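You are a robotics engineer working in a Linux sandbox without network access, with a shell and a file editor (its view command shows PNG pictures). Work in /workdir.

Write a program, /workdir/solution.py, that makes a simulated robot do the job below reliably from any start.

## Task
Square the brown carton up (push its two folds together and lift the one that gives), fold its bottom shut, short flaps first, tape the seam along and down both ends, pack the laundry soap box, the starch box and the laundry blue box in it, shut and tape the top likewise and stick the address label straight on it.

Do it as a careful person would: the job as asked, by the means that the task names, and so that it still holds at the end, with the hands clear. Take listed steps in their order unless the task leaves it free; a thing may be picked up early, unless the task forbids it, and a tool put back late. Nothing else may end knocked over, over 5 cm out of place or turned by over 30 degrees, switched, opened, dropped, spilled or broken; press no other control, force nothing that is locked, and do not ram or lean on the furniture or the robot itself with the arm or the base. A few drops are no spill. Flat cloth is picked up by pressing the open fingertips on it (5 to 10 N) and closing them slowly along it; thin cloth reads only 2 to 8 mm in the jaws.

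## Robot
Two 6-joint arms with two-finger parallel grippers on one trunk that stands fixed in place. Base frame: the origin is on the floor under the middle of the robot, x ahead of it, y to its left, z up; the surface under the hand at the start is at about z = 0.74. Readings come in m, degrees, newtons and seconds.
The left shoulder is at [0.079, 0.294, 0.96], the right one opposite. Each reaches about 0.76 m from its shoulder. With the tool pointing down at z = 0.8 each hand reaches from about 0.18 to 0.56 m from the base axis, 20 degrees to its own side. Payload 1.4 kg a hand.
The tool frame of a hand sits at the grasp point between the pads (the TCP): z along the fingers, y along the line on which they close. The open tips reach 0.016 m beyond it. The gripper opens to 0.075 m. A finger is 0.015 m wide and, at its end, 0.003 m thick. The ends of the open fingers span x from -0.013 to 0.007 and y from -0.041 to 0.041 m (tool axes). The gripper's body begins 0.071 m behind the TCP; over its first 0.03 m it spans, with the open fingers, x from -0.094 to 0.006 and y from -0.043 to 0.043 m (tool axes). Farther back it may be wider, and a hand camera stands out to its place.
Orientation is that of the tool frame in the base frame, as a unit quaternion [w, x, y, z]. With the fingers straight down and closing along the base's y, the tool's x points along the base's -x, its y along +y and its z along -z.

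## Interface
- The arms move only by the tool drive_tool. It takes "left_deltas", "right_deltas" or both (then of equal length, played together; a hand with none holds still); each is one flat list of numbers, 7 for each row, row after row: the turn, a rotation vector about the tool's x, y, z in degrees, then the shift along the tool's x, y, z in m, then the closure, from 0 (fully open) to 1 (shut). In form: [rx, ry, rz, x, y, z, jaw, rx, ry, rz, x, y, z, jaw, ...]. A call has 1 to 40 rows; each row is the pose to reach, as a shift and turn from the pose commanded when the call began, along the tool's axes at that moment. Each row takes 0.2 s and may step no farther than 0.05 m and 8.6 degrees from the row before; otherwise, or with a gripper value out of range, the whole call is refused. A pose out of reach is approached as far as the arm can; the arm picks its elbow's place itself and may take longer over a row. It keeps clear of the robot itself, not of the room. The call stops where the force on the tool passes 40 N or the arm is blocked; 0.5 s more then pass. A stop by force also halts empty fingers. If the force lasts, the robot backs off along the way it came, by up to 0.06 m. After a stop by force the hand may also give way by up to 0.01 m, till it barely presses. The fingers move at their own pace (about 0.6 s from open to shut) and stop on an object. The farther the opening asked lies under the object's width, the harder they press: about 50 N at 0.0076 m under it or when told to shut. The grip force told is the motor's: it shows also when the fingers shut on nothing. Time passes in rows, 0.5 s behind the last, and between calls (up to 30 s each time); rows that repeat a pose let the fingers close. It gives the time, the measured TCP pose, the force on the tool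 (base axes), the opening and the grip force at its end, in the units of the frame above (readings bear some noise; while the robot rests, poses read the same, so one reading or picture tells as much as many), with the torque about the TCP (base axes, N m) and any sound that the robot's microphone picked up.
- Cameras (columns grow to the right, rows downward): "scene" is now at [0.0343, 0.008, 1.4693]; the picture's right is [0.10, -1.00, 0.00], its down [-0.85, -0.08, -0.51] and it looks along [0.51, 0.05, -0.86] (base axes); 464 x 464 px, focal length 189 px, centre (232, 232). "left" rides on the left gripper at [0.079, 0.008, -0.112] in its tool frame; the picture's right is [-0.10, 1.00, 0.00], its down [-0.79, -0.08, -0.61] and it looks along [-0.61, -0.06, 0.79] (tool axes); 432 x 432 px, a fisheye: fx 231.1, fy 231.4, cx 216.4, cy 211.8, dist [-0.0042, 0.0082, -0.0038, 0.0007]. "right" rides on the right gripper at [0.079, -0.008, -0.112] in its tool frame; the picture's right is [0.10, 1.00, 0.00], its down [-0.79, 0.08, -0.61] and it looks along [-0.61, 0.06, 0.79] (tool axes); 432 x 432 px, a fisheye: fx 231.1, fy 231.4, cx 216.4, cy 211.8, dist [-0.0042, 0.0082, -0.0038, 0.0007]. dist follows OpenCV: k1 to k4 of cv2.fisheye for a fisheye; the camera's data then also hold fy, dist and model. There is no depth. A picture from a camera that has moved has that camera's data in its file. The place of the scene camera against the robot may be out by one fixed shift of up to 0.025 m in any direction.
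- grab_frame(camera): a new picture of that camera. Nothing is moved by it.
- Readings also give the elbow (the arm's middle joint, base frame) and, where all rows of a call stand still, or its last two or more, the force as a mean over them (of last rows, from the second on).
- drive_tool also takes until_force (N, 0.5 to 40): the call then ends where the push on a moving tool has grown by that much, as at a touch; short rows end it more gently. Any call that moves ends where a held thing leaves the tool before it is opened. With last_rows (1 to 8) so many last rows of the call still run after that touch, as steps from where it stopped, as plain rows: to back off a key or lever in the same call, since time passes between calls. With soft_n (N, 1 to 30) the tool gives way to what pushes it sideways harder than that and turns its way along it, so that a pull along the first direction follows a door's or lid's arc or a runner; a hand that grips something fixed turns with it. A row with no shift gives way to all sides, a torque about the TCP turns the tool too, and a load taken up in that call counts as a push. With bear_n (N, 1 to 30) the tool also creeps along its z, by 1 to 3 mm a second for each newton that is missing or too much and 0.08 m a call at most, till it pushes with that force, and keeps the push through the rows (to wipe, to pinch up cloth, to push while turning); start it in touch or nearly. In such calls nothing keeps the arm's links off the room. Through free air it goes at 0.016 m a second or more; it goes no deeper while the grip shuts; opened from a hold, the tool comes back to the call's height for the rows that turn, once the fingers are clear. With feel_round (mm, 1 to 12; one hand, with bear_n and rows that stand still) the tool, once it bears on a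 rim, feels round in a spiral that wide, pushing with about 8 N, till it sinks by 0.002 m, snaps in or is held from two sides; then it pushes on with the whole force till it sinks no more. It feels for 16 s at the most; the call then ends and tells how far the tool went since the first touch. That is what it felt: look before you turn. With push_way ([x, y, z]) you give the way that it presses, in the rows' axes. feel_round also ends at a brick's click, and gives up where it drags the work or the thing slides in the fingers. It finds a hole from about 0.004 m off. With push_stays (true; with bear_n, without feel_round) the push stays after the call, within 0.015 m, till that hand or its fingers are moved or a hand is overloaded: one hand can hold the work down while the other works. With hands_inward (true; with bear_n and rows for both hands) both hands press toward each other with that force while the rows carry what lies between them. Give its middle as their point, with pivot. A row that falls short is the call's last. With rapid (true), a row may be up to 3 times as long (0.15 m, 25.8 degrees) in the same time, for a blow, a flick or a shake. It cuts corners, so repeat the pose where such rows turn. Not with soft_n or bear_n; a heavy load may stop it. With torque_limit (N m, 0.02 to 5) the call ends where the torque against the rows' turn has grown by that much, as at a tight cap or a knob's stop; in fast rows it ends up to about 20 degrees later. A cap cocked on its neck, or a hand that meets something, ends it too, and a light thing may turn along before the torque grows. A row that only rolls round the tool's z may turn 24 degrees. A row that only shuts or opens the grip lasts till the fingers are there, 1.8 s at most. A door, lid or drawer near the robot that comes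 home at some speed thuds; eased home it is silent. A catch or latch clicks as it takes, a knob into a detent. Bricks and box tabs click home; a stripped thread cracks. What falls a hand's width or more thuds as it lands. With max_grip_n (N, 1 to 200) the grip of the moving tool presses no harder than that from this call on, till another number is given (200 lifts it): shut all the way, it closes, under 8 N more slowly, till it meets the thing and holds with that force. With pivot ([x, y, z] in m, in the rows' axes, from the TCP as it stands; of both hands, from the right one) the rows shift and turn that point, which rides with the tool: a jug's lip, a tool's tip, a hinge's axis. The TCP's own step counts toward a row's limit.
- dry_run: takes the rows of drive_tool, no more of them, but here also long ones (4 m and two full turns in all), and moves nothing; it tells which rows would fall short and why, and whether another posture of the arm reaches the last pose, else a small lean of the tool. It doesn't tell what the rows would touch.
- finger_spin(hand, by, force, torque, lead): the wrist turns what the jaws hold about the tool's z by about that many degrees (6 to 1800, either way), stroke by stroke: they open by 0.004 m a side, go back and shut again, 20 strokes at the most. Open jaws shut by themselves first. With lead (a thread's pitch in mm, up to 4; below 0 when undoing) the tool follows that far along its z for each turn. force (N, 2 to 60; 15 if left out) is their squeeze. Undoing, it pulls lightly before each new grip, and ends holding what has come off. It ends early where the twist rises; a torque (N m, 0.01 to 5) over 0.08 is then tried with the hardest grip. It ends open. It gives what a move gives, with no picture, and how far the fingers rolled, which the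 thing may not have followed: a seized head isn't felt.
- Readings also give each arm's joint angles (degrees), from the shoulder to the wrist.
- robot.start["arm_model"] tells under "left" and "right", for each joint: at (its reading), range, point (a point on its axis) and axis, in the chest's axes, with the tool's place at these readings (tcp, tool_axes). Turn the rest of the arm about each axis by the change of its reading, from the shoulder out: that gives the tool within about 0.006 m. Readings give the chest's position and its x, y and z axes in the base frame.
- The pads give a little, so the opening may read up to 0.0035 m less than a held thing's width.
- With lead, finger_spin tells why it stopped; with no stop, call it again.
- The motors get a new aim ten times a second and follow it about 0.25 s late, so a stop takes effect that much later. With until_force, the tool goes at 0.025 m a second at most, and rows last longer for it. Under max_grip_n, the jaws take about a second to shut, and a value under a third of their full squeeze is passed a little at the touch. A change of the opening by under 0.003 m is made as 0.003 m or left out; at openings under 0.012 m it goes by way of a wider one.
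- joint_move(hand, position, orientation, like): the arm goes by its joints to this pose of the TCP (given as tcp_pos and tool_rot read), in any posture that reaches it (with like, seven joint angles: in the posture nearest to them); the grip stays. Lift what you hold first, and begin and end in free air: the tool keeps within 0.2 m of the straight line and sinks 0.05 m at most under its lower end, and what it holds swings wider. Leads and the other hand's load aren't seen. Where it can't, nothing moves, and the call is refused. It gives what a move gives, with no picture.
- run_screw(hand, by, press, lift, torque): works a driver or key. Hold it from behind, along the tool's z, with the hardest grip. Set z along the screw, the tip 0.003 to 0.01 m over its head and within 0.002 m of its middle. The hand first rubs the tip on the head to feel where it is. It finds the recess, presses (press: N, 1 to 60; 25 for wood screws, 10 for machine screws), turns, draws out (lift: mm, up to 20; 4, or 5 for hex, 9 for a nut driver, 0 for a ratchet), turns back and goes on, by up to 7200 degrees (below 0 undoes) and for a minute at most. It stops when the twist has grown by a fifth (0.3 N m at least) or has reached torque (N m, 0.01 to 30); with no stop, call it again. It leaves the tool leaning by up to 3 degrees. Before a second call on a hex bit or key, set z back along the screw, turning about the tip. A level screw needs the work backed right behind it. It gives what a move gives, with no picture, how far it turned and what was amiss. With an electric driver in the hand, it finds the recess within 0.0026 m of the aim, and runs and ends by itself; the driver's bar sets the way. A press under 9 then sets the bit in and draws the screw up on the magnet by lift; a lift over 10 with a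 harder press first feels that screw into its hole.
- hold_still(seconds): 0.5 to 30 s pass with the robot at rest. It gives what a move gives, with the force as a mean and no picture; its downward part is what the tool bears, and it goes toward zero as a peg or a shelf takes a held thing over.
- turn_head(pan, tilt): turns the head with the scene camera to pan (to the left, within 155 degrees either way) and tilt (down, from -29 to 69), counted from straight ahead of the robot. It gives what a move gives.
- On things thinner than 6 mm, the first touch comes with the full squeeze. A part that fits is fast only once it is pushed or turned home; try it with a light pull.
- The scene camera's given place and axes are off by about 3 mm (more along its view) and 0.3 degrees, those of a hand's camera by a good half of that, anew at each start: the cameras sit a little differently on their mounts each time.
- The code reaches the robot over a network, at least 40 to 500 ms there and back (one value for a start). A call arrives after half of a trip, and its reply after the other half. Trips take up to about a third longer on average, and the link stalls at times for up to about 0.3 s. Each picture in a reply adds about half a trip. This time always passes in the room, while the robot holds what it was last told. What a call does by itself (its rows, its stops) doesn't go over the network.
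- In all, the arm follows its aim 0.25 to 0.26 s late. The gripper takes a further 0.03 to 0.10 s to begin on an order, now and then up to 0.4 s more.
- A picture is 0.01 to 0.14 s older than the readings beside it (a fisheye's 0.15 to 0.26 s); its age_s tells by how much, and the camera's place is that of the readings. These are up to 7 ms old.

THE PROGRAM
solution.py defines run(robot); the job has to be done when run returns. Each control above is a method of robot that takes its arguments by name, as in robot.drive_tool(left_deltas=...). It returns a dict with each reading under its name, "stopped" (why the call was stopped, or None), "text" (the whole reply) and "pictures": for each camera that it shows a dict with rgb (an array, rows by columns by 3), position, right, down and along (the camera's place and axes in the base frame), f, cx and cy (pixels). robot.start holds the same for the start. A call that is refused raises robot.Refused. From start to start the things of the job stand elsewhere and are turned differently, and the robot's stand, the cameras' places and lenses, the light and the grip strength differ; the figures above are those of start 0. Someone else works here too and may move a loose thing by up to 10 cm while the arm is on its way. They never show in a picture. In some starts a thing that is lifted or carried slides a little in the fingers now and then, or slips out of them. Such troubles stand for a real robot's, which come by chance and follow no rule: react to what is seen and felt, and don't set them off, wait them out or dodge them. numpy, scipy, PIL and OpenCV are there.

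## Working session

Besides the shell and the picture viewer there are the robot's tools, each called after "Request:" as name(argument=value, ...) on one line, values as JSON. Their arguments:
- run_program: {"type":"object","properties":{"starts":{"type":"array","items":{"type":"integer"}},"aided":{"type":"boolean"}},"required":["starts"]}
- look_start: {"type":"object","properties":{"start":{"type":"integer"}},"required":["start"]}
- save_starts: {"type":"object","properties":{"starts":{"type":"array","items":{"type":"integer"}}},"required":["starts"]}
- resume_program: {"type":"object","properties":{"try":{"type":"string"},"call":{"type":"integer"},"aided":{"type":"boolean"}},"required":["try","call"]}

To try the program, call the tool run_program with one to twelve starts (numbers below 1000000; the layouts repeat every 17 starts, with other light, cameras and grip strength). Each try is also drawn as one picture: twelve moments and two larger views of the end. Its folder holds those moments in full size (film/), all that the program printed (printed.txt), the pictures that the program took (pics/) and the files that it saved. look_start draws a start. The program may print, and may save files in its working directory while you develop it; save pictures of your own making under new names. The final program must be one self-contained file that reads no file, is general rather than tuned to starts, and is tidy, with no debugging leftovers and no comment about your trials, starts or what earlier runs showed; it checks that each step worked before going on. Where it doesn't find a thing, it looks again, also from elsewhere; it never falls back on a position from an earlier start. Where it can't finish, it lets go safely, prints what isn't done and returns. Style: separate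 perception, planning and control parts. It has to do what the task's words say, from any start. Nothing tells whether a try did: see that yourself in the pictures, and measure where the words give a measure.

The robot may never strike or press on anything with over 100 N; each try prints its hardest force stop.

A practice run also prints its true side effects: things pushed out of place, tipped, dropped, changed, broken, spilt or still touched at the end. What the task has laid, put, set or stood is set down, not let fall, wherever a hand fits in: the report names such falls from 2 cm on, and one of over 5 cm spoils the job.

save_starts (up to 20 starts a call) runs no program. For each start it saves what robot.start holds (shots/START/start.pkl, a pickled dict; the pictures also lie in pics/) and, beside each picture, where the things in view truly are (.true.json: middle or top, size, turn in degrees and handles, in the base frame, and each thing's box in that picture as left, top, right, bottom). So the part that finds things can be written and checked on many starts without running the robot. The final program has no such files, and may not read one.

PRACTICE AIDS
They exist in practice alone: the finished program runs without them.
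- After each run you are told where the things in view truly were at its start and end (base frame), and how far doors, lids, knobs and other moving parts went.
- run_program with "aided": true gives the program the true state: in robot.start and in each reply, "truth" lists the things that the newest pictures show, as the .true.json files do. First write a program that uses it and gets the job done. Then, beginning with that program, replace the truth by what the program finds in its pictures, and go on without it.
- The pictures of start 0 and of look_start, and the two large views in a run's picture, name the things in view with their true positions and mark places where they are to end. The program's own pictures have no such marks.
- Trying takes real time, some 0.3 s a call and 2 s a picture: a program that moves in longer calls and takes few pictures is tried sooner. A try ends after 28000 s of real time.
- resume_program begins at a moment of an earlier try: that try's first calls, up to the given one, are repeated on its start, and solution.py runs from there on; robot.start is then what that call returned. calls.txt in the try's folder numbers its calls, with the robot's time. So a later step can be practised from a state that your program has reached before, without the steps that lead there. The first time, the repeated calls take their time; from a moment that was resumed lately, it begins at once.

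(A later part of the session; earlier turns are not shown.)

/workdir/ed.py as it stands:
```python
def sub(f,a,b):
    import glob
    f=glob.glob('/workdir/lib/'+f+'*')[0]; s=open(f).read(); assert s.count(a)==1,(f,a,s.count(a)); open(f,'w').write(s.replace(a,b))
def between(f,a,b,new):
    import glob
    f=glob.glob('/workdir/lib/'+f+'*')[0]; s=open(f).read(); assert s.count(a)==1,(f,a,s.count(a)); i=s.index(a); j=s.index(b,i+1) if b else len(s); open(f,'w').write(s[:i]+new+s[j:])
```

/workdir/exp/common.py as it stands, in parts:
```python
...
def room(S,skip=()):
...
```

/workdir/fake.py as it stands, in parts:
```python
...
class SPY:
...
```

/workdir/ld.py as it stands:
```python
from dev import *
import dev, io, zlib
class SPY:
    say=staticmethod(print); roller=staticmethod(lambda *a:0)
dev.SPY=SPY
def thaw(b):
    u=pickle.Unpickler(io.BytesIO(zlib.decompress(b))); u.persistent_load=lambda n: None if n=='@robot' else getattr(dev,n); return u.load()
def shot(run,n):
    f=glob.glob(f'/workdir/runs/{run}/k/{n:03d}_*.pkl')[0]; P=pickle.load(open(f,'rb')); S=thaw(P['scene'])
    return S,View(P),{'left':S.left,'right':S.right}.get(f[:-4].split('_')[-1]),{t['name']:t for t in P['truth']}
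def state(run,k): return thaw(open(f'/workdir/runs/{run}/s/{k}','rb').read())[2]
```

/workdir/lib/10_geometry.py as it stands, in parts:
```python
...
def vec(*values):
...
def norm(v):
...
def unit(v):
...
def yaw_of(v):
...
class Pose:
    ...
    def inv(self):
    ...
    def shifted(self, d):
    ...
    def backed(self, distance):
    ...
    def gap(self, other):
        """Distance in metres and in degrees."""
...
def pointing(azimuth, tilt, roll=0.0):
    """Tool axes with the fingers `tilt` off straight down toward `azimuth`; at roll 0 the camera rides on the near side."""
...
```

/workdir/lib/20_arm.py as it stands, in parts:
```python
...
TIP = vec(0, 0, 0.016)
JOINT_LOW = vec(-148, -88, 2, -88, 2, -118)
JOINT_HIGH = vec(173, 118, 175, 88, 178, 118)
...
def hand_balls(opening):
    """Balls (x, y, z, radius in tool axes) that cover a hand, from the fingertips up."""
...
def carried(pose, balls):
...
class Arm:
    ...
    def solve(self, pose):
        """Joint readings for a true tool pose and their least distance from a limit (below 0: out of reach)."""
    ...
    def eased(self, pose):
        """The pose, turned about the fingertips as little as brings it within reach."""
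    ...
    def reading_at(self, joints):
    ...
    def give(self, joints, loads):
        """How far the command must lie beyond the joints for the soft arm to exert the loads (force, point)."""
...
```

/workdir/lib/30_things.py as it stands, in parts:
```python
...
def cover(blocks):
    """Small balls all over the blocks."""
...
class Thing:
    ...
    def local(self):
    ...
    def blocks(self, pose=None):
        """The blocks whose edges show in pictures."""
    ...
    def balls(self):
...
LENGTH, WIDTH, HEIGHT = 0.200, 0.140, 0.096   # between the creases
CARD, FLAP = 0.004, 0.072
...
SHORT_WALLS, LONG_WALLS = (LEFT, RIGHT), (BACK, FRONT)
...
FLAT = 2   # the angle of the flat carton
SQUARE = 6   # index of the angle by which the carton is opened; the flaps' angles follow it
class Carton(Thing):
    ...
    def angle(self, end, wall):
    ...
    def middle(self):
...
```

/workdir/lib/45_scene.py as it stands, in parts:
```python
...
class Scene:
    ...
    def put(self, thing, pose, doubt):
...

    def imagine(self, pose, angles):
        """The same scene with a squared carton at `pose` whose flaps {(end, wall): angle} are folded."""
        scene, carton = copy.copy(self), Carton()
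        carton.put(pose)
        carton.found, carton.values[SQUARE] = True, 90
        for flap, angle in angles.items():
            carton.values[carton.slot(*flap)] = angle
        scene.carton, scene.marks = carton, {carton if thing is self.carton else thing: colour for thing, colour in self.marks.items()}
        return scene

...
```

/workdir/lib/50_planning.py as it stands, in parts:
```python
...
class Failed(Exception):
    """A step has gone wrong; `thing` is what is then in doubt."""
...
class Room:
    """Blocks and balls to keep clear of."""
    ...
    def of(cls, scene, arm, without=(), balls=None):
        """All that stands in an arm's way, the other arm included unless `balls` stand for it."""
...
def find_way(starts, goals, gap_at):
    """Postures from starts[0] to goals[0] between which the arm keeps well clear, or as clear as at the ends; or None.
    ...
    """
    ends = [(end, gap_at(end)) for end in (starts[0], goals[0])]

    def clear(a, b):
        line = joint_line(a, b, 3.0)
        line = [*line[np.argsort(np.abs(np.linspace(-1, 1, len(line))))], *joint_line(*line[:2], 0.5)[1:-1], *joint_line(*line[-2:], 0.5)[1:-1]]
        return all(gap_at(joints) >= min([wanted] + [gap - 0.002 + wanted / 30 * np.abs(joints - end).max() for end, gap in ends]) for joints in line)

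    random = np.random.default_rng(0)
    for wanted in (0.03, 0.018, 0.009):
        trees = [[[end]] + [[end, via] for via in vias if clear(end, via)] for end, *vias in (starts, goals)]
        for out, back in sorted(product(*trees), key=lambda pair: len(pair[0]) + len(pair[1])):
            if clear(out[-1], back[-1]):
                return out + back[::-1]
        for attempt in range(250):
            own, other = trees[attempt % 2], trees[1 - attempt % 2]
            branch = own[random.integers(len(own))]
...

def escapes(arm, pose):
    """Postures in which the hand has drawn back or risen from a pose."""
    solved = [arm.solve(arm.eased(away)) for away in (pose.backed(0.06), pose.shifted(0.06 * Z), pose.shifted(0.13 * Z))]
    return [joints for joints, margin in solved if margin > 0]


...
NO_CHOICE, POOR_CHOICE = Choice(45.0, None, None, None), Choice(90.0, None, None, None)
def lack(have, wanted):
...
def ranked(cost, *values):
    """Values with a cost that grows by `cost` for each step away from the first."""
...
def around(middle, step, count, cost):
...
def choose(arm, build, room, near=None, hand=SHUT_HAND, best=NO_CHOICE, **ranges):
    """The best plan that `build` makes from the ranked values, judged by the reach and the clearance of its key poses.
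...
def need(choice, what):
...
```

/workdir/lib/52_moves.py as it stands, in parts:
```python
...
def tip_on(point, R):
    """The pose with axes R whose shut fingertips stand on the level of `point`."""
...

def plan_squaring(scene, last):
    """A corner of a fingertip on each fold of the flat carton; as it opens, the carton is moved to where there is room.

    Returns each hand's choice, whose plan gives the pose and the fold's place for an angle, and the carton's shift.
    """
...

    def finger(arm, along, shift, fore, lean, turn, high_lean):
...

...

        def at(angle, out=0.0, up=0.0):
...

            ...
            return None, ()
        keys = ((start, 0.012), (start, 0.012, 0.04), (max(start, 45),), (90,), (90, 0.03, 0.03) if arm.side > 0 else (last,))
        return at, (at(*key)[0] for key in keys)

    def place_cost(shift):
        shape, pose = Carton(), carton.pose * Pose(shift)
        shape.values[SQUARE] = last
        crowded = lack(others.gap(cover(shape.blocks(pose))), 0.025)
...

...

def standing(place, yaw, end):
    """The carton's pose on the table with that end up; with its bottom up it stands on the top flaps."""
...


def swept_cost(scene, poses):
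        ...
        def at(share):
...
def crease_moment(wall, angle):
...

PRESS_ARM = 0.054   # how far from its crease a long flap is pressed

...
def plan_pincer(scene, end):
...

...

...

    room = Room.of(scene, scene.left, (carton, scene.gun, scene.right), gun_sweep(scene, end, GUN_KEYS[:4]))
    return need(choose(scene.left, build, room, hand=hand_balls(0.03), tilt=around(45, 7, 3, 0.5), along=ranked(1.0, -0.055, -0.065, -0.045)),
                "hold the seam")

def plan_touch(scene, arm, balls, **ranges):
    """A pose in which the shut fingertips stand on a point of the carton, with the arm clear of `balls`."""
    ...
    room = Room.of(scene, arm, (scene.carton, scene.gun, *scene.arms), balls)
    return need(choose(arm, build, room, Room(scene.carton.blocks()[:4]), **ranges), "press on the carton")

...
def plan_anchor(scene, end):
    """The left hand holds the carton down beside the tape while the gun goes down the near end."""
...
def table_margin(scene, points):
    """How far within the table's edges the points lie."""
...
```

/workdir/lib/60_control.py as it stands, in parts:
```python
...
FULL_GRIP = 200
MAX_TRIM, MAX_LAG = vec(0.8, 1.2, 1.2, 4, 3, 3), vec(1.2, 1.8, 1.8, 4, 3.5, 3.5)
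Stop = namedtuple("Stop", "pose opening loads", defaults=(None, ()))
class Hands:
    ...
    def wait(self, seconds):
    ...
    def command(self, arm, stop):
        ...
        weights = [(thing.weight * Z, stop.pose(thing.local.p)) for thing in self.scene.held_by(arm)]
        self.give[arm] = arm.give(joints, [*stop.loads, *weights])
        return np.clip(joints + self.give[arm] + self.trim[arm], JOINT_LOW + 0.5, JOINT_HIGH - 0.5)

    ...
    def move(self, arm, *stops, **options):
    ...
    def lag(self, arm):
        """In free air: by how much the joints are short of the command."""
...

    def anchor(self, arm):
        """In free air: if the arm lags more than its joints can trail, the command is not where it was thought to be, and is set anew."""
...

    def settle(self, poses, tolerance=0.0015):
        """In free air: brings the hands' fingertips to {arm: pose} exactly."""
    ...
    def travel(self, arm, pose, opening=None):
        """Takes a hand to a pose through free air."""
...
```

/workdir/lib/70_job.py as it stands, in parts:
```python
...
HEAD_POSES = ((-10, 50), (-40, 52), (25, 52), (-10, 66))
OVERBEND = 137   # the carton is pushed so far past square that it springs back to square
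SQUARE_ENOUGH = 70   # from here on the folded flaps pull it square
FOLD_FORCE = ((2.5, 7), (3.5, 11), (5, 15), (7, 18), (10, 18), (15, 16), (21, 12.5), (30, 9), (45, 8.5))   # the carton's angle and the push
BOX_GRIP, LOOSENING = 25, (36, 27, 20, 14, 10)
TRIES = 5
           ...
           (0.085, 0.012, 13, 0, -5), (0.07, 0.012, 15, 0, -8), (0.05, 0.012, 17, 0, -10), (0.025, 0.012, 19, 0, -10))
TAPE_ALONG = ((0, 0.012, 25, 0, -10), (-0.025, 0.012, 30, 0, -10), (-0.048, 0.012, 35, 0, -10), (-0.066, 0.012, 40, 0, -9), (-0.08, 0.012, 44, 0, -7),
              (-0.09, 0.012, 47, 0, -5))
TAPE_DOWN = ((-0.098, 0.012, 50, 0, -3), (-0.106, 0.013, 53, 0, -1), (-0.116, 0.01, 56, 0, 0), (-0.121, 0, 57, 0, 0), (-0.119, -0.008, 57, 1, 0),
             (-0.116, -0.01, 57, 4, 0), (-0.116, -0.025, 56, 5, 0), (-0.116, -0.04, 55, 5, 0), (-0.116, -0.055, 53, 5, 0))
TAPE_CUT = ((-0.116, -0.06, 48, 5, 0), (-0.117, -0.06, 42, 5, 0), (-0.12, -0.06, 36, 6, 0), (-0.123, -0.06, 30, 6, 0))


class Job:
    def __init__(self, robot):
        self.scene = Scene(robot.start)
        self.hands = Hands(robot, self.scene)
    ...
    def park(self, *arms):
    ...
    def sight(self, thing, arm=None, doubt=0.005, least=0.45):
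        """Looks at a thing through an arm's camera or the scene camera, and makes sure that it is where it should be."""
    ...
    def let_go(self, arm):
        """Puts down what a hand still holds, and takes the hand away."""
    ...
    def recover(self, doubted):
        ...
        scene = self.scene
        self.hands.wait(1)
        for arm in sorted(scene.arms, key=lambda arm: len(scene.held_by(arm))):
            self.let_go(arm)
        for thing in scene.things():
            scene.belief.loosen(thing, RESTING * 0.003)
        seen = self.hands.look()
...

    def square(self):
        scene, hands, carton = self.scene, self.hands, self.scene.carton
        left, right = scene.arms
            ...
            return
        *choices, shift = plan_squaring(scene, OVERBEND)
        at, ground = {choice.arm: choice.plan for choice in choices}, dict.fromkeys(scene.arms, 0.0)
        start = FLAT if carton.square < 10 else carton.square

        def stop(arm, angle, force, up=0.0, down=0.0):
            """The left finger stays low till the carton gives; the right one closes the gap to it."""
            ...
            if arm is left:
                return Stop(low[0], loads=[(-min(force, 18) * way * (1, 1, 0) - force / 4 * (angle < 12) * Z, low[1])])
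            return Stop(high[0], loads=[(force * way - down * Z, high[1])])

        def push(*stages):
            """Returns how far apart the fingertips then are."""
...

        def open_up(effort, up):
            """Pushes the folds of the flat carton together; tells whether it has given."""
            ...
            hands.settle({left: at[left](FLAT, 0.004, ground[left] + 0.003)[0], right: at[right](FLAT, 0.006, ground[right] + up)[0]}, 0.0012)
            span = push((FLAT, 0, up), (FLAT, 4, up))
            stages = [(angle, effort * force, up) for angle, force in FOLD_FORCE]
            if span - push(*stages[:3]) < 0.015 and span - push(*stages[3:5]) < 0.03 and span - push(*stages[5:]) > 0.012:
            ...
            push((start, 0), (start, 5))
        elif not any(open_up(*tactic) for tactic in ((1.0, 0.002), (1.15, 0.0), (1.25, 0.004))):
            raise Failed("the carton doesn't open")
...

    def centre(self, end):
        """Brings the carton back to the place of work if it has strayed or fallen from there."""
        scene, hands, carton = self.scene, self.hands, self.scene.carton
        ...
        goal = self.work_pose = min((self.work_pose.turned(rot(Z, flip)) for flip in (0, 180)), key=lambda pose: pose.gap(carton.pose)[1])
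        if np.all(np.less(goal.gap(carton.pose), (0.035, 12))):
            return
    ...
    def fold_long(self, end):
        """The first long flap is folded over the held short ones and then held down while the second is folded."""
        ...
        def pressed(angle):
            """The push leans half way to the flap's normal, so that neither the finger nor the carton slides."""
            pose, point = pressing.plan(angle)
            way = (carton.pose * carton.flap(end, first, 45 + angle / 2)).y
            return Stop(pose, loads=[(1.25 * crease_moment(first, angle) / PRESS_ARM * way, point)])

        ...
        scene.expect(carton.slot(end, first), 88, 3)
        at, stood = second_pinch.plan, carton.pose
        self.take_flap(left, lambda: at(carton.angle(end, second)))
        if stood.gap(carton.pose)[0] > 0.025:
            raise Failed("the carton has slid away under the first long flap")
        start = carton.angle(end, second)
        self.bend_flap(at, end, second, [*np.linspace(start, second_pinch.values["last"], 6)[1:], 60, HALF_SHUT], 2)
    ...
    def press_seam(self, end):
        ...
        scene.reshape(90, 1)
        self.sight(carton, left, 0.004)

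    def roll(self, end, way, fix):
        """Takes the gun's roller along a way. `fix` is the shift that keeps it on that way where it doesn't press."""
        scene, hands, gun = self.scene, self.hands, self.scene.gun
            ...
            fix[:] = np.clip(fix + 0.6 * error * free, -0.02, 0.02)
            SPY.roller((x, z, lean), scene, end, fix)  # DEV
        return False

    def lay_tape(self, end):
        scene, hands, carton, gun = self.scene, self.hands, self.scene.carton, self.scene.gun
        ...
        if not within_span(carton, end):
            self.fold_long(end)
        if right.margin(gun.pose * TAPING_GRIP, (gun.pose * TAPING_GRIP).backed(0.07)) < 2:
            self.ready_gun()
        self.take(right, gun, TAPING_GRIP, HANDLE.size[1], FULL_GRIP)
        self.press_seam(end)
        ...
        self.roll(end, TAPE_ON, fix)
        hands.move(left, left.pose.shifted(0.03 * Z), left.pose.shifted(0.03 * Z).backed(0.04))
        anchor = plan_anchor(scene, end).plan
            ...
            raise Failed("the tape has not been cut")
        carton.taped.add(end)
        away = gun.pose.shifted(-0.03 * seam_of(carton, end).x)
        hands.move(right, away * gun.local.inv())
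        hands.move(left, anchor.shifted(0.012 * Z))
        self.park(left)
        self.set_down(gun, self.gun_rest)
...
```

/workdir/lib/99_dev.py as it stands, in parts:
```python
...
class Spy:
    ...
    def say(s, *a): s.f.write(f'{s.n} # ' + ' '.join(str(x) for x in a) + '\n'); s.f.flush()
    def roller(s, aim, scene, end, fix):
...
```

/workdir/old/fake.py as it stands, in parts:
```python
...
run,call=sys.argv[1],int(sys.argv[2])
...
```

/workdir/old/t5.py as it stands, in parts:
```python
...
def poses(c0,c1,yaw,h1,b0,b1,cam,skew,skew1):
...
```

```bash
cd /workdir && cat t3.py | head -30; for r in 093_start24 093_start17 093_start20; do echo $r; grep "# roll" runs/$r/log.txt | sed -n 19,32p | cut -d' ' -f4- | cut -c1-95; done
```

```text
import re,sys,glob
runs=[r for a in sys.argv[1:] for r in sorted(glob.glob('runs/'+a))]
cols=[]
for r in runs:
    seq=[]
    for l in open(r+'/log.txt'):
        m=re.search(r'# roll (\S+) (\S+) (\S+) \| bel (\S+) (\S+) (\S+) \| true (\S+) (\S+) (\S+) L (\S+) .*fix (\S+) (\S+) (\S+)',l)
        if m:
            v=[int(x) for x in m.groups()]
            if v[0]==135: seq=[]; cols.append((r[5:].replace('_start',':'),seq))
            seq.append(v)
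import os
a,b=map(int,os.environ.get('R','16,32').split(','))
print(' '*13+''.join(f'{n:>15}' for n,_ in cols))
for i in range(a,b):
    aim=[s[i][:3] for _,s in cols if len(s)>i]
    if aim: print('%5d%4d%4d'%tuple(aim[0])+''.join((' |%5d%4d%4d'%(s[i][3],s[i][5],s[i][10]) if len(s)>i else ' |'+' '*13) for _,s in cols))
093_start24
-80 12 44 | bel -81 3 15 | true -79 15 12 L 48 ax 3 -2 | fix -19 11 -2 grip 1 1 1
-90 12 47 | bel -116 11 2 | true -115 25 -1 L 46 ax 4 -4 | fix -3 5 -2 grip 1 1 1
-98 12 50 | bel -114 8 3 | true -113 22 0 L 48 ax 5 -4 | fix 6 -0 -2 grip 2 1 1
-106 13 53 | bel -108 5 13 | true -105 17 10 L 52 ax 5 -4 | fix 7 -3 -2 grip 2 1 0
-116 10 56 | bel -98 -5 18 | true -98 5 12 L 58 ax 4 -2 | fix -3 -0 -7 grip 2 0 0
-121 0 57 | bel -101 -6 18 | true -98 4 13 L 63 ax 4 -1 | fix -15 3 -18 grip 2 0 0
-119 -8 57 | bel -96 -8 17 | true -93 2 13 L 68 ax 3 1 | fix -20 8 -20 grip 2 0 0
-116 -10 57 | bel -91 -8 16 | true -90 -0 12 L 69 ax 2 1 | fix -20 13 -20 grip 3 0 0
-116 -25 56 | bel -76 -13 16 | true -74 -4 12 L 72 ax 0 2 | fix -20 20 -20 grip 3 0 0
-116 -40 55 | bel -62 -13 15 | true -61 -6 13 L 75 ax -1 3 | fix -20 20 -20 grip 3 0 0
-116 -55 53 | bel -53 -18 15 | true -51 -10 12 L 76 ax -1 4 | fix -20 20 -20 grip 3 0 -0
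-116 -60 48 | bel -38 -18 14 | true -35 -10 14 L 74 ax -2 3 | fix -20 20 -20 grip 3 0 -1
-117 -60 42 | bel -26 -18 14 | true -23 -11 13 L 69 ax -2 2 | fix -20 20 -20 grip 3 0 -1
-120 -60 36 | bel -11 -18 14 | true -8 -11 12 L 65 ax -2 2 | fix -20 20 -20 grip 4 0 -1
093_start17
-80 12 44 | bel -70 -7 17 | true -67 -6 12 L 51 ax -2 2 | fix -20 5 1 grip 0 -3 -0
-90 12 47 | bel -84 -1 16 | true -81 -1 13 L 53 ax -2 2 | fix -20 6 1 grip 0 -3 -0
-98 12 50 | bel -95 1 16 | true -94 2 12 L 55 ax -2 1 | fix -20 5 1 grip 0 -3 -0
-106 13 53 | bel -128 8 -3 | true -126 10 -8 L 52 ax -0 0 | fix -7 0 10 grip 0 -3 0
-116 10 56 | bel -121 3 7 | true -118 5 2 L 56 ax -1 0 | fix -4 -2 12 grip 0 -3 1
-121 0 57 | bel -123 3 0 | true -121 4 -5 L 57 ax -1 0 | fix -3 -3 12 grip -0 -2 0
-119 -8 57 | bel -118 0 -7 | true -116 0 -12 L 57 ax -1 0 | fix -3 -3 12 grip -0 -2 0
-116 -10 57 | bel -117 -0 -11 | true -114 2 -16 L 57 ax -1 -1 | fix -3 -3 13 grip -0 -3 1
-116 -25 56 | bel -117 1 -25 | true -114 1 -30 L 55 ax -1 -1 | fix -2 -4 13 grip -0 -3 1
-116 -40 55 | bel -116 -0 -38 | true -115 2 -43 L 55 ax -1 -1 | fix -2 -4 12 grip -0 -2 1
-116 -55 53 | bel -116 2 -55 | true -114 4 -60 L 53 ax -1 -1 | fix -2 -5 12 grip -0 -2 1
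-116 -60 48 | bel -115 -0 -60 | true -115 3 -66 L 48 ax -2 -1 | fix -2 -5 11 grip -0 -3 1
-117 -60 42 | bel -115 -1 -60 | true -115 1 -66 L 42 ax -1 0 | fix -2 -4 11 grip -0 -3 1
135 -40 12 | bel 137 -3 -43 | true 135 -2 -49 L 12 ax 1 -0 | fix -1 2 2 grip 1 -2 0
093_start20
-80 12 44 | bel -81 -2 14 | true -75 -4 13 L 47 ax -2 1 | fix -13 -3 0 grip -0 -3 0
-90 12 47 | bel -92 -1 15 | true -88 -2 12 L 49 ax -2 1 | fix -12 -2 0 grip -0 -3 0
-98 12 50 | bel -100 -0 14 | true -97 -1 11 L 51 ax -2 1 | fix -11 -2 0 grip -0 -3 -0
-106 13 53 | bel -121 4 4 | true -117 3 0 L 52 ax -1 1 | fix -2 -4 6 grip -0 -3 0
-116 10 56 | bel -119 0 9 | true -116 1 6 L 55 ax -0 1 | fix -0 -5 7 grip -0 -3 0
-121 0 57 | bel -122 1 -0 | true -118 0 -3 L 56 ax -1 1 | fix 0 -5 7 grip -0 -3 0
-119 -8 57 | bel -118 -1 -6 | true -113 -1 -8 L 57 ax -2 0 | fix -1 -5 5 grip -0 -3 0
-116 -10 57 | bel -117 0 -10 | true -113 -1 -13 L 56 ax -2 0 | fix 0 -5 6 grip -0 -3 1
-116 -25 56 | bel -117 2 -24 | true -112 1 -26 L 55 ax -1 -0 | fix 1 -6 5 grip -0 -3 1
-116 -40 55 | bel -117 1 -41 | true -115 2 -45 L 54 ax -1 -0 | fix 1 -7 6 grip -0 -3 1
-116 -55 53 | bel -117 0 -57 | true -113 -0 -59 L 52 ax -2 0 | fix 2 -7 7 grip -0 -3 1
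-116 -60 48 | bel -116 -0 -59 | true -113 -0 -62 L 47 ax -2 0 | fix 2 -7 6 grip -0 -3 1
135 -40 12 | bel 136 -0 -42 | true 136 -0 -47 L 13 ax 0 -0 | fix -1 0 1 grip -0 -2 0
128 -40 11 | bel 129 1 -41 | true 128 1 -46 L 12 ax -0 0 | fix -2 -0 2 grip -0 -2 0
```

```bash
cd /workdir && grep -n "^18[6-9] \|^19[0-7] " runs/093_start28/log.txt | cut -c1-420 | grep -v "# roll"; grep "^18[6-9] \|^19[0-3] " runs/093_start28/lag.txt | cut -c1-70
```

```text
238:186 look right gun 67/0.90 [-16 6 5] A 89 90 91 90 90 0 0 0 0
240:187 t299 drive R4 R[0.334 0.008 1.028 F -2 5 -5 o21.9] 
241:188 look right gun 62/0.89 [-16 6 6] A 89 90 91 90 90 0 0 0 0
243:189 t300 drive R4 R[0.344 -0.006 1.039 F -1 7 -4 o21.9] @0.535 -0.143 0.859 y129 t90 !! heard: snap
244:190 t302 drive R5 R[0.329 0.019 1.036 F -1 -3 -4 o21.9] 
245:191 t304 drive L5 L[0.479 -0.070 0.925 F 3 -2 0 o0.0] 
246:192 t309 drive L22 L[0.143 0.502 1.001 F 1 1 0 o0.0] T0,0,0,1
247:193 t321 drive R40 R[0.137 -0.447 1.534 F 0 0 -4 o21.9]  !! right hand out of reach, approached as far as the arm can: row 27 (row 27: joint 4 at its end (1 is at the shoulder); short by 0.02 m and 4.0 degrees)
248:193 # MISHAP a hand could not get to where it was to go
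249:194 t323 hold_ seconds=1 
250:194 # resync right [-0.3 -0.5  1.1 -0.2  1.1  4.5]
251:195 t324 joint hand=right position=[0.1373, -0.4472, 1.5336] like=[22.157839532288868, -19.570380147555216, 0.0, 62.156809636674446, -81.30647778254395, 160.97673735661323, -35.19309765643049] orientation=[0.785071837359828, 0.6100558226617772, 0.026002379326567553, 0.1040095173062702] 
252:196 t335 drive R39 R[0.346 -0.650 0.828 F -0 2 -2 o21.9] 
253:197 t336 drive R5 R[0.347 -0.648 0.776 F -0 -1 -2 o21.9] 
187 -1.0 66.17 -4.76 136.14 -28.69 131.65 -28.80 0.02 -0.82 0.09 0.81 
189 -1.0 62.21 -8.98 135.25 -22.60 126.81 -24.96 -0.06 -0.78 0.33 -0.2
190 -1.0 66.83 -5.31 132.15 -21.89 130.97 -22.90 0.47 -0.39 -0.24 -2.3
191 1.0 26.93 47.87 69.71 24.34 23.39 -46.53 0.32 -0.29 0.45 0.21 0.29
192 1.0 -67.49 0.35 100.00 82.34 88.02 -7.80 0.17 0.22 -0.64 0.51 0.64
```

```bash
cd /workdir && cat > a3.py <<'E'
from ld import *
from dev import *
import dev,re,time
def lagj(run,n,side):
    for l in open(f'runs/{run}/lag.txt'):
        v=l.split()
        if int(v[0])==n and float(v[1])==side: return np.array(v[2:8],float)
for run in sorted(glob.glob('runs/09[13]_*')):
  run=run[5:]
  for l in open(f'runs/{run}/log.txt'):
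    if 'heard: snap' in l:
        n=int(l.split()[0])
        try: S,_,_,_=shot(run,n-1)
        except IndexError: continue
        if lagj(run,n+3,1) is None or lagj(run,n+1,-1) is None: continue
        J=state(run,7); arm=S.right; arm.reading=arm.reading_at(lagj(run,n+1,-1)); S.left.reading=S.left.reading_at(lagj(run,n+3,1))
        pose=J.gun_rest.shifted(0.05*Z)*S.gun.local.inv(); hand=np.vstack([hand_balls(arm.opening),carried(S.gun.local,S.gun.balls())]); room=Room.of(S,arm)
        g=lambda j: room.gap(arm.balls(j,hand)); goal,_=arm.solve(arm.eased(pose)); t=time.time()
        way=find_way([arm.joints,*escapes(arm,arm.pose)],[goal,*escapes(arm,pose)],g)
        print(run,n,f'gaps {g(arm.joints)*1000:.0f} {g(goal)*1000:.0f}',len(way),f'len {sum(np.abs(a-b).max() for a,b in zip(way,way[1:])):.0f} top {max(arm.at(j).p[2] for j in way):.2f} {time.time()-t:.1f}s', 'line',np.round([1000*g(j) for j in np.linspace(arm.joints,goal,9)]))
        if len(way)>4: print(np.round(way))
E
OMP_NUM_THREADS=1 python3 a3.py
```

```text
091_start15 217 gaps -3 48 6 len 158 top 1.21 0.1s line [ -3.  -2.  -2. -17. -28. -18.   6.  30.  48.]
[[ 68.  -3. 132. -23. 133. -30.]
 [ 71.  -2. 121. -15. 140. -26.]
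 [ 29. -10. 104.  -2. 116.   7.]
 [  0.   3.  93.  13.  99.  31.]
 [-65.  47.  69.  61.  75.  96.]
 [-65.  51.  75.  51.  75.  96.]]
091_start15 512 gaps 4 48 6 len 191 top 1.10 0.1s line [  4. -38. -50. -49. -50. -51. -47.  -5.  48.]
[[ 80.  28. 124. -43. 150. -41.]
 [ 80.  12. 112. -14. 150. -41.]
 [ 60.  12.  98.  -2. 144. -14.]
 [  6.  18.  89.   3. 107.  26.]
 [-65.  47.  69.  61.  74.  97.]
 [-65.  52.  74.  51.  74.  97.]]
091_start4 208 gaps 2 48 6 len 204 top 1.31 0.2s line [  2.  -3. -12. -40. -50. -44. -17.  19.  48.]
[[ 75.   2. 128. -19. 141. -24.]
 [ 56. -19. 100.  -0. 114. -28.]
 [ 32.  15.  74.  27. 111.  30.]
 [-60.  26.  75.  60.  61.  92.]
 [-69.  36.  90.  52.  72.  98.]
 [-69.  42.  95.  42.  72.  98.]]
091_start4 494 gaps 3 48 6 len 219 top 1.33 0.2s line [  3. -35. -51. -51. -48. -50. -47.  -6.  48.]
[[ 80.  25. 128. -43. 148. -35.]
 [ 79.   8. 115. -13. 148. -35.]
 [ 59.   7. 103.  -2. 142.  -8.]
 [ 71.  -8.  94.   4. 143.   4.]
 [ 68. -19.  90.  10. 144.   1.]
 [-68.  41.  95.  41.  72.  99.]]
091_start5 184 gaps -2 48 4 len 164 top 1.26 0.2s line [ -2.  -4. -16. -46. -52. -51. -22.  15.  48.]
091_start5 495 gaps 3 48 5 len 201 top 1.23 0.1s line [  3. -37. -52. -50. -47. -51. -47.  -6.  48.]
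[[ 82.  21. 133. -47. 150. -31.]
 [ 81.   9. 116. -45. 145. -39.]
 [ 85.  -0. 107. -47. 159. -39.]
 [-15.   3.  99. -17. 123.  32.]
 [-67.  30. 111.  33.  76. 104.]]
093_start17 188 gaps -3 48 9 len 217 top 1.32 0.2s line [ -3.  -4. -12. -40. -51. -46. -21.  14.  48.]
[[ 75.   3. 127. -19. 141. -28.]
 [ 74.   4. 113. -16. 149. -27.]
 [ 85. -11. 104. -10. 149. -15.]
 [ 83. -22. 100.  -3. 150. -18.]
 [ 54.  -5.  94.   6. 127.  10.]
 [ 17. -13.  98.  17.  95. -11.]
 [-57.  27.  71.  66.  65.  74.]
 [-65.  37.  86.  59.  75.  80.]
 [-63.  42.  92.  47.  75.  82.]]
093_start17 469 gaps 6 48 7 len 191 top 1.12 0.1s line [  6. -31. -46. -50. -46. -49. -51. -13.  48.]
[[ 84.  28. 123. -40. 152. -41.]
 [ 84.  12. 110. -11. 152. -41.]
 [ 64.  11.  99.   0. 146. -16.]
 [ 41.   9. 102. -15. 129.  -5.]
 [  9.  13.  97.   4. 109.  18.]
 [-63.  37.  85.  59.  75.  81.]
 [-63.  43.  90.  48.  75.  81.]]
093_start19 209 gaps -1 48 6 len 159 top 1.22 0.1s line [ -1.  -3.  -3.  -4. -14.  -7.  13.  35.  48.]
[[ 68.  -7. 132. -13. 137. -18.]
 [ 67.  -6. 118. -10. 144. -18.]
 [ 29.  -9.  99.   7. 118.  17.]
 [ -1.   6.  84.  23. 100.  40.]
 [-67.  56.  52.  70.  73. 101.]
 [-68.  60.  59.  59.  73. 101.]]
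093_start19 581 gaps 29 48 6 len 190 top 1.17 0.1s line [ 29.  -2. -16. -43. -51. -42. -12.  23.  48.]
[[ 68.  -2. 139. -29. 137. -35.]
 [ 68. -11. 116.   3. 136. -35.]
 [ 49.  -7. 100.  13. 133.  -7.]
 [ -0.   6.  92.  12.  99.  33.]
 [-67.  52.  60.  64.  71. 103.]
 [-67.  56.  66.  54.  71. 103.]]
093_start20 185 gaps 2 48 9 len 213 top 1.24 0.2s line [  2.  -3. -13. -41. -50. -47. -21.  15.  48.]
[[ 77.   6. 122. -16. 144. -22.]
 [ 76.   7. 109. -13. 152. -22.]
 [ 77.   6. 102. -15. 150. -25.]
 [ 75.  -5.  98.  -9. 151. -29.]
 [ 47.   9.  94.   1. 128.   3.]
 [ 33.  15.  71.  29. 113.  29.]
 [-61.  23.  76.  60.  62.  87.]
 [-70.  32.  91.  53.  73.  93.]
 [-70.  38.  97.  42.  73.  93.]]
093_start20 461 gaps 1 48 5 len 199 top 1.16 0.1s line [  1. -34. -49. -51. -46. -48. -50. -10.  48.]
[[ 85.  24. 130. -46. 152. -36.]
 [ 84.  12. 114. -44. 148. -44.]
 [ 86.   9. 111. -46. 136. -44.]
 [-16.  12.  94. -12. 110.  24.]
 [-69.  38.  97.  42.  73.  93.]]
093_start24 309 gaps -2 48 9 len 213 top 1.31 0.2s line [ -2.  -3. -14. -40. -50. -44. -16.  19.  48.]
[[ 74.  -1. 128. -12. 140. -25.]
 [ 73.   1. 114. -10. 148. -24.]
 [ 85. -15. 104.  -3. 148. -11.]
 [ 82. -26. 101.   3. 149. -15.]
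 [ 53.  -9.  98.  10. 126.  16.]
 [-36.  -8. 106.  34.  84.  66.]
 [-61.  16.  91.  55.  61.  87.]
 [-70.  25. 107.  48.  72.  93.]
 [-67.  32. 111.  36.  72.  96.]]
093_start24 584 gaps -4 48 5 len 203 top 1.21 0.2s line [ -4. -41. -46. -52. -52. -52. -51.  -8.  48.]
[[ 84.  23. 134. -44. 150. -40.]
 [ 83.  10. 118. -42. 146. -48.]
 [ 87.   1. 109. -44. 160. -48.]
 [-14.   4. 101. -14. 121.  25.]
 [-66.  30. 113.  36.  72.  97.]]
093_start28 189 gaps 3 48 10 len 385 top 1.53 5.9s line [  3.  -4.  -4. -25. -37. -30.  -7.  23.  48.]
[[ 67.  -5. 132. -22. 131. -23.]
 [ -2. -31.  45. -83. 172. -12.]
 [ 16. -14.  81. -37. 139.  15.]
 [  2. -31.  70.  -6. 152.  25.]
 [ 28. -46. 101.   4. 142.  40.]
 [-27. -41.  78.  83. 135.  55.]
 [-23. -10.  83.  43. 103.  57.]
 [-26.  14.  84.  39.  96.  70.]
 [-62.  40.  80.  58.  72.  90.]
 [-62.  45.  85.  47.  72.  90.]]
093_start28 469 gaps 4 48 8 len 209 top 1.17 0.2s line [  4. -34. -49. -52. -46. -48. -51. -10.  48.]
[[ 78.  23. 132. -52. 143. -36.]
 [ 77.  24. 119. -49. 151. -35.]
 [ 79.  23. 112. -51. 149. -39.]
 [ 76.  12. 108. -45. 150. -43.]
 [ 21.  -0.  98.  -3.  94. -11.]
 [-54.  31.  64.  65.  60.  84.]
 [-62.  41.  79.  58.  71.  90.]
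 [-62.  46.  85.  47.  71.  90.]]
```

```bash
cd /workdir && cat > e_.py <<'E'
from ed import *
between('50','    random = np.random.default_rng(0)','def escapes','''    def shortened(way):
        if len(way) < 3:
            return way
        reach = next((index for index in range(len(way) - 1, 1, -1) if clear(way[0], way[index])), 1)
        return way[:1] + shortened(way[reach:])

    random = np.random.default_rng(0)
    low, high = np.maximum(np.minimum(starts[0], goals[0]) - 40, JOINT_LOW + 7), np.minimum(np.maximum(starts[0], goals[0]) + 40, JOINT_HIGH - 7)
    for wanted in (0.03, 0.018, 0.009):
        trees = [[[end]] + [[end, via] for via in vias if clear(end, via)] for end, *vias in (starts, goals)]
        for out, back in sorted(product(*trees), key=lambda pair: len(pair[0]) + len(pair[1])):
            if clear(out[-1], back[-1]):
                return out + back[::-1]
        for attempt in range(250):
            own, other = trees[attempt % 2], trees[1 - attempt % 2]
            branch = own[random.integers(len(own))]
            toward = (other[0][0] - branch[-1]) * random.uniform(0, 0.6) * random.integers(2)
            via = np.clip(branch[-1] + toward + random.normal(vec(0, -10, -8, 0, 0, 0), min(8 + attempt / 5, 30)) * random.uniform(0.3, 1), low, high)
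            if not clear(branch[-1], via):
                continue
            own.append(branch + [via])
            for rest in (other[0], min(other, key=lambda way: np.abs(way[-1] - via).max())):
                if clear(via, rest[-1]):
                    way = own[-1] + rest[::-1]
                    return shortened(way[::-1] if attempt % 2 else way)
    return None


''')
sub('50','pose.shifted(0.06 * Z), pose.shifted(0.13 * Z))]','*(pose.shifted(up * Z) for up in (0.06, 0.13, 0.2)))]')
E
python3 e_.py && cat dev.py | head -20; OMP_NUM_THREADS=1 python3 a3.py | grep gaps | cut -d'[' -f1
```

```text
import glob,pickle,time,sys,os,json
for f in sorted(glob.glob('/workdir/lib/[0-8]*.py')): exec(compile(open(f).read(),f,'exec'))
np.set_printoptions(precision=3,suppress=True,linewidth=200)
def overlay(view,s=2):
    im=cv2.resize(np.uint8(view.rgb),None,fx=s,fy=s,interpolation=cv2.INTER_CUBIC); o=getattr(view,'outline',None)
    if o is not None:
        px=view.project(o.points([t.blocks() for t in o.things]))
        for p,m,b in zip(px,view.matched,o.border):
            cv2.circle(im,tuple(int(v*16) for v in (p+0.5)*s-0.5),16,((0,255,255) if b else (255,255,0)) if m>0.5 else (255,0,0) if b else (255,0,255),-1,cv2.LINE_AA,4)
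    return im
def save(name,rgb): cv2.imwrite('/workdir/v/'+name+'.png',np.ascontiguousarray(rgb[...,::-1]))
def grid(ims,cols):
    H=max(i.shape[0] for i in ims);W=max(i.shape[1] for i in ims)
    ims=[np.pad(i,((0,H-i.shape[0]),(0,W-i.shape[1]),(0,0))) for i in ims]
    while len(ims)%cols: ims.append(ims[0]*0)
    return np.vstack([np.hstack(ims[i:i+cols]) for i in range(0,len(ims),cols)])
NAMES={'blue tape gun':'tape gun','brown carton':'carton'}
def errors(S,truth):
    out={}
    for t in truth:
091_start15 217 gaps -3 48 5 len 189 top 1.23 0.1s line 
091_start15 512 gaps 4 48 4 len 189 top 1.12 0.1s line 
091_start4 208 gaps 2 48 5 len 213 top 1.22 0.3s line 
091_start4 494 gaps 3 48 4 len 199 top 1.22 0.2s line 
091_start5 184 gaps -2 48 4 len 200 top 1.23 0.3s line 
091_start5 495 gaps 3 48 4 len 221 top 1.32 0.2s line 
093_start17 188 gaps -3 48 5 len 226 top 1.22 0.3s line 
093_start17 469 gaps 6 48 6 len 206 top 1.16 0.1s line 
093_start19 209 gaps -1 48 4 len 183 top 1.23 0.1s line 
093_start19 581 gaps 29 48 4 len 220 top 1.20 0.1s line 
093_start20 185 gaps 2 48 5 len 212 top 1.22 0.2s line 
093_start20 461 gaps 1 48 5 len 204 top 1.16 0.1s line 
093_start24 309 gaps -2 48 4 len 164 top 1.15 0.2s line 
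093_start24 584 gaps -4 48 4 len 225 top 1.30 0.2s line 
093_start28 189 gaps 3 48 4 len 189 top 1.32 5.4s line 
093_start28 469 gaps 4 48 5 len 220 top 1.17 0.2s line 
```

```bash
cd /workdir && grep -n "def pointing" -A8 lib/10_geometry.py; grep -n "def turned" -A6 lib/10_geometry.py; cat > e_.py <<'E'
from ed import *
sub('45','''    def imagine(self, pose, angles):
        """The same scene with a squared carton at `pose` whose flaps {(end, wall): angle} are folded."""''','''    def imagine(self, pose, angles, square=90):
        """The same scene with the carton at `pose`, and with its flaps {(end, wall): angle} folded."""''')
sub('45','carton.values[SQUARE] = True, 90','carton.values[SQUARE] = True, square')
sub('52','''def standing(place, yaw, end):''','''def squaring_cost(scene):
    try:
        return max(choice.cost for choice in plan_squaring(scene)[:2])
    except Failed:
        return POOR_CHOICE.cost


def plan_dragging(scene):
    """A fingertip on the middle of the flat carton slides it to where its folds are easier to get at. The plan is the hand's two poses."""
    carton, others, shifts = scene.carton, Room.of(scene, None, (scene.carton, scene.table)), []
    for shift in product(np.arange(-0.09, 0.04, 0.03), np.arange(-0.12, 0.07, 0.03), (0.0,)):
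        goal = carton.pose.shifted(shift)
        behind_folds = carried(goal, np.array([(x, -0.03, 0, 0) for x in (LENGTH / 2 + 0.05, -LENGTH / 2 - WIDTH - 0.05)]))
        overhang = lack(table_margin(scene, cover(carton.blocks(goal))[:, :3]) + 0.06, 0.04)
        shifts.append((swept_cost(scene, [goal]) + 25 * lack(others.gap(behind_folds), 0.08) + 25 * overhang + 30 * norm(shift), vec(*shift)))
    shifts = [(cost + squaring_cost(scene.imagine(carton.pose.shifted(shift), {}, carton.square)), shift)
              for cost, shift in sorted(shifts, key=lambda item: item[0])[:6]]

    def build(shift, azimuth, tilt):
        pose = tip_on(carton.middle() + CARD * Z, pointing(azimuth, tilt))
        return (pose, pose.shifted(shift)), (pose, pose.shifted(0.04 * Z), pose.shifted(shift))

    best = POOR_CHOICE
    for arm in scene.arms:
        best = choose(arm, build, Room.of(scene, arm, (carton, scene.table, *scene.arms)), best=best, shift=shifts,
                      azimuth=around(yaw_of(carton.middle() - arm.mount), 20, 2, 0.3), tilt=ranked(0.5, 15, 25, 35, 45))
    return need(best, "slide the flat carton")


def standing(place, yaw, end):''')
sub('52','def plan_squaring(scene, last):','''OVERBEND = 137   # the carton is pushed so far past square that it springs back to square


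def plan_squaring(scene):''')
sub('52','else (last,))','else (OVERBEND,))')
sub('52','shape.values[SQUARE] = last','shape.values[SQUARE] = OVERBEND')
sub('70','OVERBEND = 137   # the carton is pushed so far past square that it springs back to square\n','')
sub('70','''        *choices, shift = plan_squaring(scene, OVERBEND)
''','''        if carton.square < 10 and squaring_cost(scene) > 8:
            self.drag_flat()
        *choices, shift = plan_squaring(scene)
''')
sub('70','''    def square(self):
''','''    def drag_flat(self):
        scene, hands, carton = self.scene, self.hands, self.scene.carton
        choice = plan_dragging(scene)
        arm, (start, goal) = choice.arm, choice.plan
        self.park(*(other for other in scene.arms if other is not arm))
        hands.travel(arm, start.shifted(0.04 * Z), 0)
        hands.settle({arm: start.shifted(0.01 * Z)}, 0.003)
        drag = 2 * unit(goal.p - start.p + 1e-6 * X)
        hands.move(arm, *(Stop(pose, loads=[(pull - 6 * Z, pose(TIP))]) for pose, pull in ((start, 0), (start, drag), (goal, drag))), speed=0.04)
        hands.move(arm, goal, goal.shifted(0.05 * Z))
        scene.put(carton, carton.pose.shifted(goal.p - start.p), 0.015)
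        self.park(arm)
        self.sight(carton, None, 0.015)

    def square(self):
''')
# squaring: later tactics keep the left finger down
sub('70','''        def stop(arm, angle, force, up=0.0, down=0.0):''','''        def stop(arm, angle, force, up=0.0, down=0.0):''')
sub('70','''* (1, 1, 0) - force / 4 * (angle < 12) * Z, low[1])])''','''* (1, 1, 0) - (force / 4 + down) * (angle < 12) * Z, low[1])])''')
sub('70','''            return Stop(high[0], loads=[(force * way - down * Z, high[1])])''','''            return Stop(high[0], loads=[(force * way - down * (angle > 90) * Z, high[1])])''')
sub('70','''        def open_up(effort, up):''','''        def open_up(effort, up, down):''')
sub('70','''            span = push((FLAT, 0, up), (FLAT, 4, up))
            stages = [(angle, effort * force, up) for angle, force in FOLD_FORCE]''','''            span = push((FLAT, 0, up, down), (FLAT, 4, up, down))
            stages = [(angle, effort * force, up, down) for angle, force in FOLD_FORCE]''')
sub('70','((1.0, 0.002), (1.15, 0.0), (1.25, 0.004))','((1.0, 0.002, 0.7), (1.15, 0.001, 2), (1.25, 0.004, 2))')
# long flap press
sub('70','''"""The push leans half way to the flap's normal, so that neither the finger nor the carton slides."""''','''"""The push leans toward the flap's normal, so that neither the finger nor the carton slides."""''')
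sub('70','first, 45 + angle / 2)).y','first, 54 + 0.4 * angle)).y')
sub('70','(1.25 * crease_moment(first, angle)','(1.13 * crease_moment(first, angle)')
sub('52','PRESS_ARM = 0.054','PRESS_ARM = 0.052')
sub('70','''        at, stood = second_pinch.plan, carton.pose
''','''        at = second_pinch.plan
''')
sub('70','''        if stood.gap(carton.pose)[0] > 0.025:
            raise Failed("the carton has slid away under the first long flap")
''','')
# pincer
sub('52','tilt=around(45, 7, 3, 0.5)','tilt=ranked(0.5, 45, 52, 38, 59, 31)')
sub('60','''MAX_TRIM, MAX_LAG =''','''MAX_SAG = 21.5   # degrees by which a hand may be held back before the robot takes the arm to be blocked
MAX_TRIM, MAX_LAG =''')
sub('60','''        self.give[arm] = arm.give(joints, [*stop.loads, *weights])
''','''        give = arm.give(joints, [*stop.loads, *weights])
        self.give[arm] = give * MAX_SAG / max(abs(give[1:4].sum()), MAX_SAG)
''')
sub('70','''        self.sight(carton, left, 0.004)
''','''        self.sight(carton, None, 0.003, 0.35)
''')
between('60','    def anchor(self, arm):','    def settle','''    def relax(self, arm):
        """Sets the command to where the arm is, so that it no longer presses."""
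        self.aim[arm], self.trim[arm], self.give[arm] = arm.reading, np.zeros(6), np.zeros(6)
        with suppress(Failed):
            self.call("joint_move", hand=arm.name, position=arm.reading.p.tolist(), like=np.insert(arm.joints, 2, 0).tolist(),
                      orientation=np.roll(Rotation.from_matrix(arm.reading.R).as_quat(), 1).tolist())

    def anchor(self, arm):
        """In free air: if the arm lags more than its joints can trail, the command is not where it was thought to be, and is set anew."""
        astray = np.any(np.abs(self.lag(arm)) > MAX_LAG)
        if astray:
            SPY.say('resync', arm.name, np.round(self.lag(arm), 1))  # DEV
            self.relax(arm)
        return astray

''')
sub('70','''        self.hands.wait(1)
        for arm in sorted(''','''        self.hands.wait(1)
        for arm in scene.arms:
            if np.abs(self.hands.give[arm]).max() > 6:
                self.hands.relax(arm)
        for arm in sorted(''')
# anchor
sub('52','''def plan_touch(scene, arm, balls, **ranges):''','''def plan_touch(scene, arm, balls, **ranges):''')
sub('52','Room(scene.carton.blocks()[:4]), **ranges), "press on the carton")','Room(scene.carton.blocks()[:4]), best=POOR_CHOICE, **ranges), "press on the carton")')
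sub('70','''    def centre(self, end):
        """Brings the carton back to the place of work if it has strayed or fallen from there."""''','''    def centre(self, end, leeway=(0.035, 12)):
        """Brings the carton back to the place of work if it has strayed or fallen from there."""''')
sub('70','goal.gap(carton.pose), (0.035, 12))','goal.gap(carton.pose), leeway)')
sub('70','''            self.fold_long(end)
        if right.margin''','''            self.fold_long(end)
        if min(carton.angle(end, wall) for wall in LONG_WALLS) < 55 and plan_anchor(scene, end).cost > 22:
            self.centre(end, (0.015, 2))
        if right.margin''')
between('70','''        hands.move(left, left.pose.shifted(0.03 * Z), left''','        carton.taped.add(end)','''        try:
            self.hold_down(end)
        except Failed:
            self.let_go(left)
        cut = self.roll(end, TAPE_ALONG, fix, OVER_EDGE)
        fix[::2] = -0.003, max(fix[2], 0.005)
        if not (cut or self.roll(end, TAPE_DOWN + TAPE_CUT, fix)):
            raise Failed("the tape has not been cut")
''')
sub('70','''        hands.move(left, anchor.shifted(0.012 * Z))
''','''        hands.move(left, left.pose.shifted(0.018 * Z))
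''')
sub('70','''    def lay_tape(self, end):''','''    def hold_down(self, end):
        """The left hand goes from the seam to beside it."""
        hands, left = self.hands, self.scene.left
        hands.move(left, left.pose.shifted(0.03 * Z), left.pose.shifted(0.03 * Z).backed(0.04))
        anchor = plan_anchor(self.scene, end).plan
        hands.travel(left, anchor.shifted(0.03 * Z), 0)
        hands.move(left, anchor, Stop(anchor, loads=[(-14 * Z, anchor(TIP))]), speed=0.04)

    def lay_tape(self, end):''')
sub('70','''    def roll(self, end, way, fix):
        """Takes the gun's roller along a way. `fix` is the shift that keeps it on that way where it doesn't press."""''','''    def roll(self, end, way, fix, last_x=-math.inf):
        """Takes the gun's roller along a way, at most till it has passed `last_x`; tells whether the tape has been cut.

        `fix` is the shift that keeps the roller on that way where it doesn't press.
        """''')
sub('70','''            SPY.roller((x, z, lean), scene, end, fix)  # DEV
''','''            SPY.roller((x, z, lean), scene, end, fix)  # DEV
            if x - error[0] < last_x:
                break
''')
between('70','TAPE_ALONG = (','\n\nclass Job','''TAPE_ALONG = ((0, 0.012, 25, 0, -10), (-0.025, 0.012, 30, 0, -10), (-0.048, 0.012, 35, 0, -10), (-0.066, 0.012, 40, 0, -9), (-0.08, 0.012, 44, 0, -7),
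              (-0.09, 0.012, 47, 0, -5), (-0.098, 0.012, 50, 0, -3), (-0.106, 0.013, 53, 0, -1), (-0.114, 0.013, 54, 0, -1),
              (-0.123, 0.013, 54, 0, -1), (-0.132, 0.013, 54, 0, -1))
TAPE_DOWN = ((-0.119, 0.008, 56, 0, 0), (-0.121, 0, 57, 0, 0), (-0.119, -0.008, 57, 1, 0), (-0.116, -0.01, 57, 4, 0), (-0.116, -0.025, 56, 5, 0),
             (-0.116, -0.04, 55, 5, 0), (-0.116, -0.055, 53, 5, 0))
TAPE_CUT = ((-0.116, -0.06, 48, 5, 0), (-0.117, -0.06, 42, 5, 0), (-0.12, -0.06, 36, 6, 0), (-0.123, -0.06, 30, 6, 0), (-0.126, -0.063, 24, 6, 0),
            (-0.128, -0.068, 18, 6, 0))
OVER_EDGE = -0.111   # from here on the roller can go down the near end
''')
E
python3 e_.py && grep -n "last" lib/52_moves.py | head -5 && OMP_NUM_THREADS=1 python3 fake.py 1 6 3
```

```text
139:def pointing(azimuth, tilt, roll=0.0):
140-    """Tool axes with the fingers `tilt` off straight down toward `azimuth`; at roll 0 the camera rides on the near side."""
141-    return rot(heading(azimuth + 90), -tilt) @ frame(-Z, heading(azimuth + 180 + roll))
142-
143-
144-def tool_at(point, R, spot):
145-    """The tool pose with axes R that has its own point `spot` at `point`."""
146-    return Pose(point - R @ spot, R)
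122:    def turned(self, R, about=None):
123-        about = self.p if about is None else about
124-        return Pose(about + R @ (self.p - about), R @ self.R)
125-
126-    def toward(self, other, t):
127-        return Pose(self.p + t * (other.p - self.p), self.R @ from_rotvec(t * rotvec(self.R.T @ other.R)))
128-
212:def plan_flap_pinch(scene, end, wall, blocks, lasts):
217:    def build(skew, last):
222:        return at, (at(last), at(HALF_SHUT), start, start.backed(0.05))
225:    return need(choose(scene.left, build, room, Room(blocks), hand_balls(CARD), skew=around(60, 6, 3, 0.4), last=lasts), "pinch a long flap")
275:    late = body_at(scene.left, [pinches[1].plan(0), *(choice.plan(choice.values["last"]) for choice in pinches)])
1 sim 1129 calls 351 real 45 
6 sim 1096 calls 340 real 72 
The label covers 100% of its size on the carton and is 0.0 degrees off straight.
The label covers 100% of its size on the carton and is 0.0 degrees off straight.
The label covers 100% of its size on the carton and is 0.0 degrees off straight.
3 sim 1124 calls 348 real 31 
```

```bash
cd /workdir && ./mk.py 30 1
```

```text
(no output)
```

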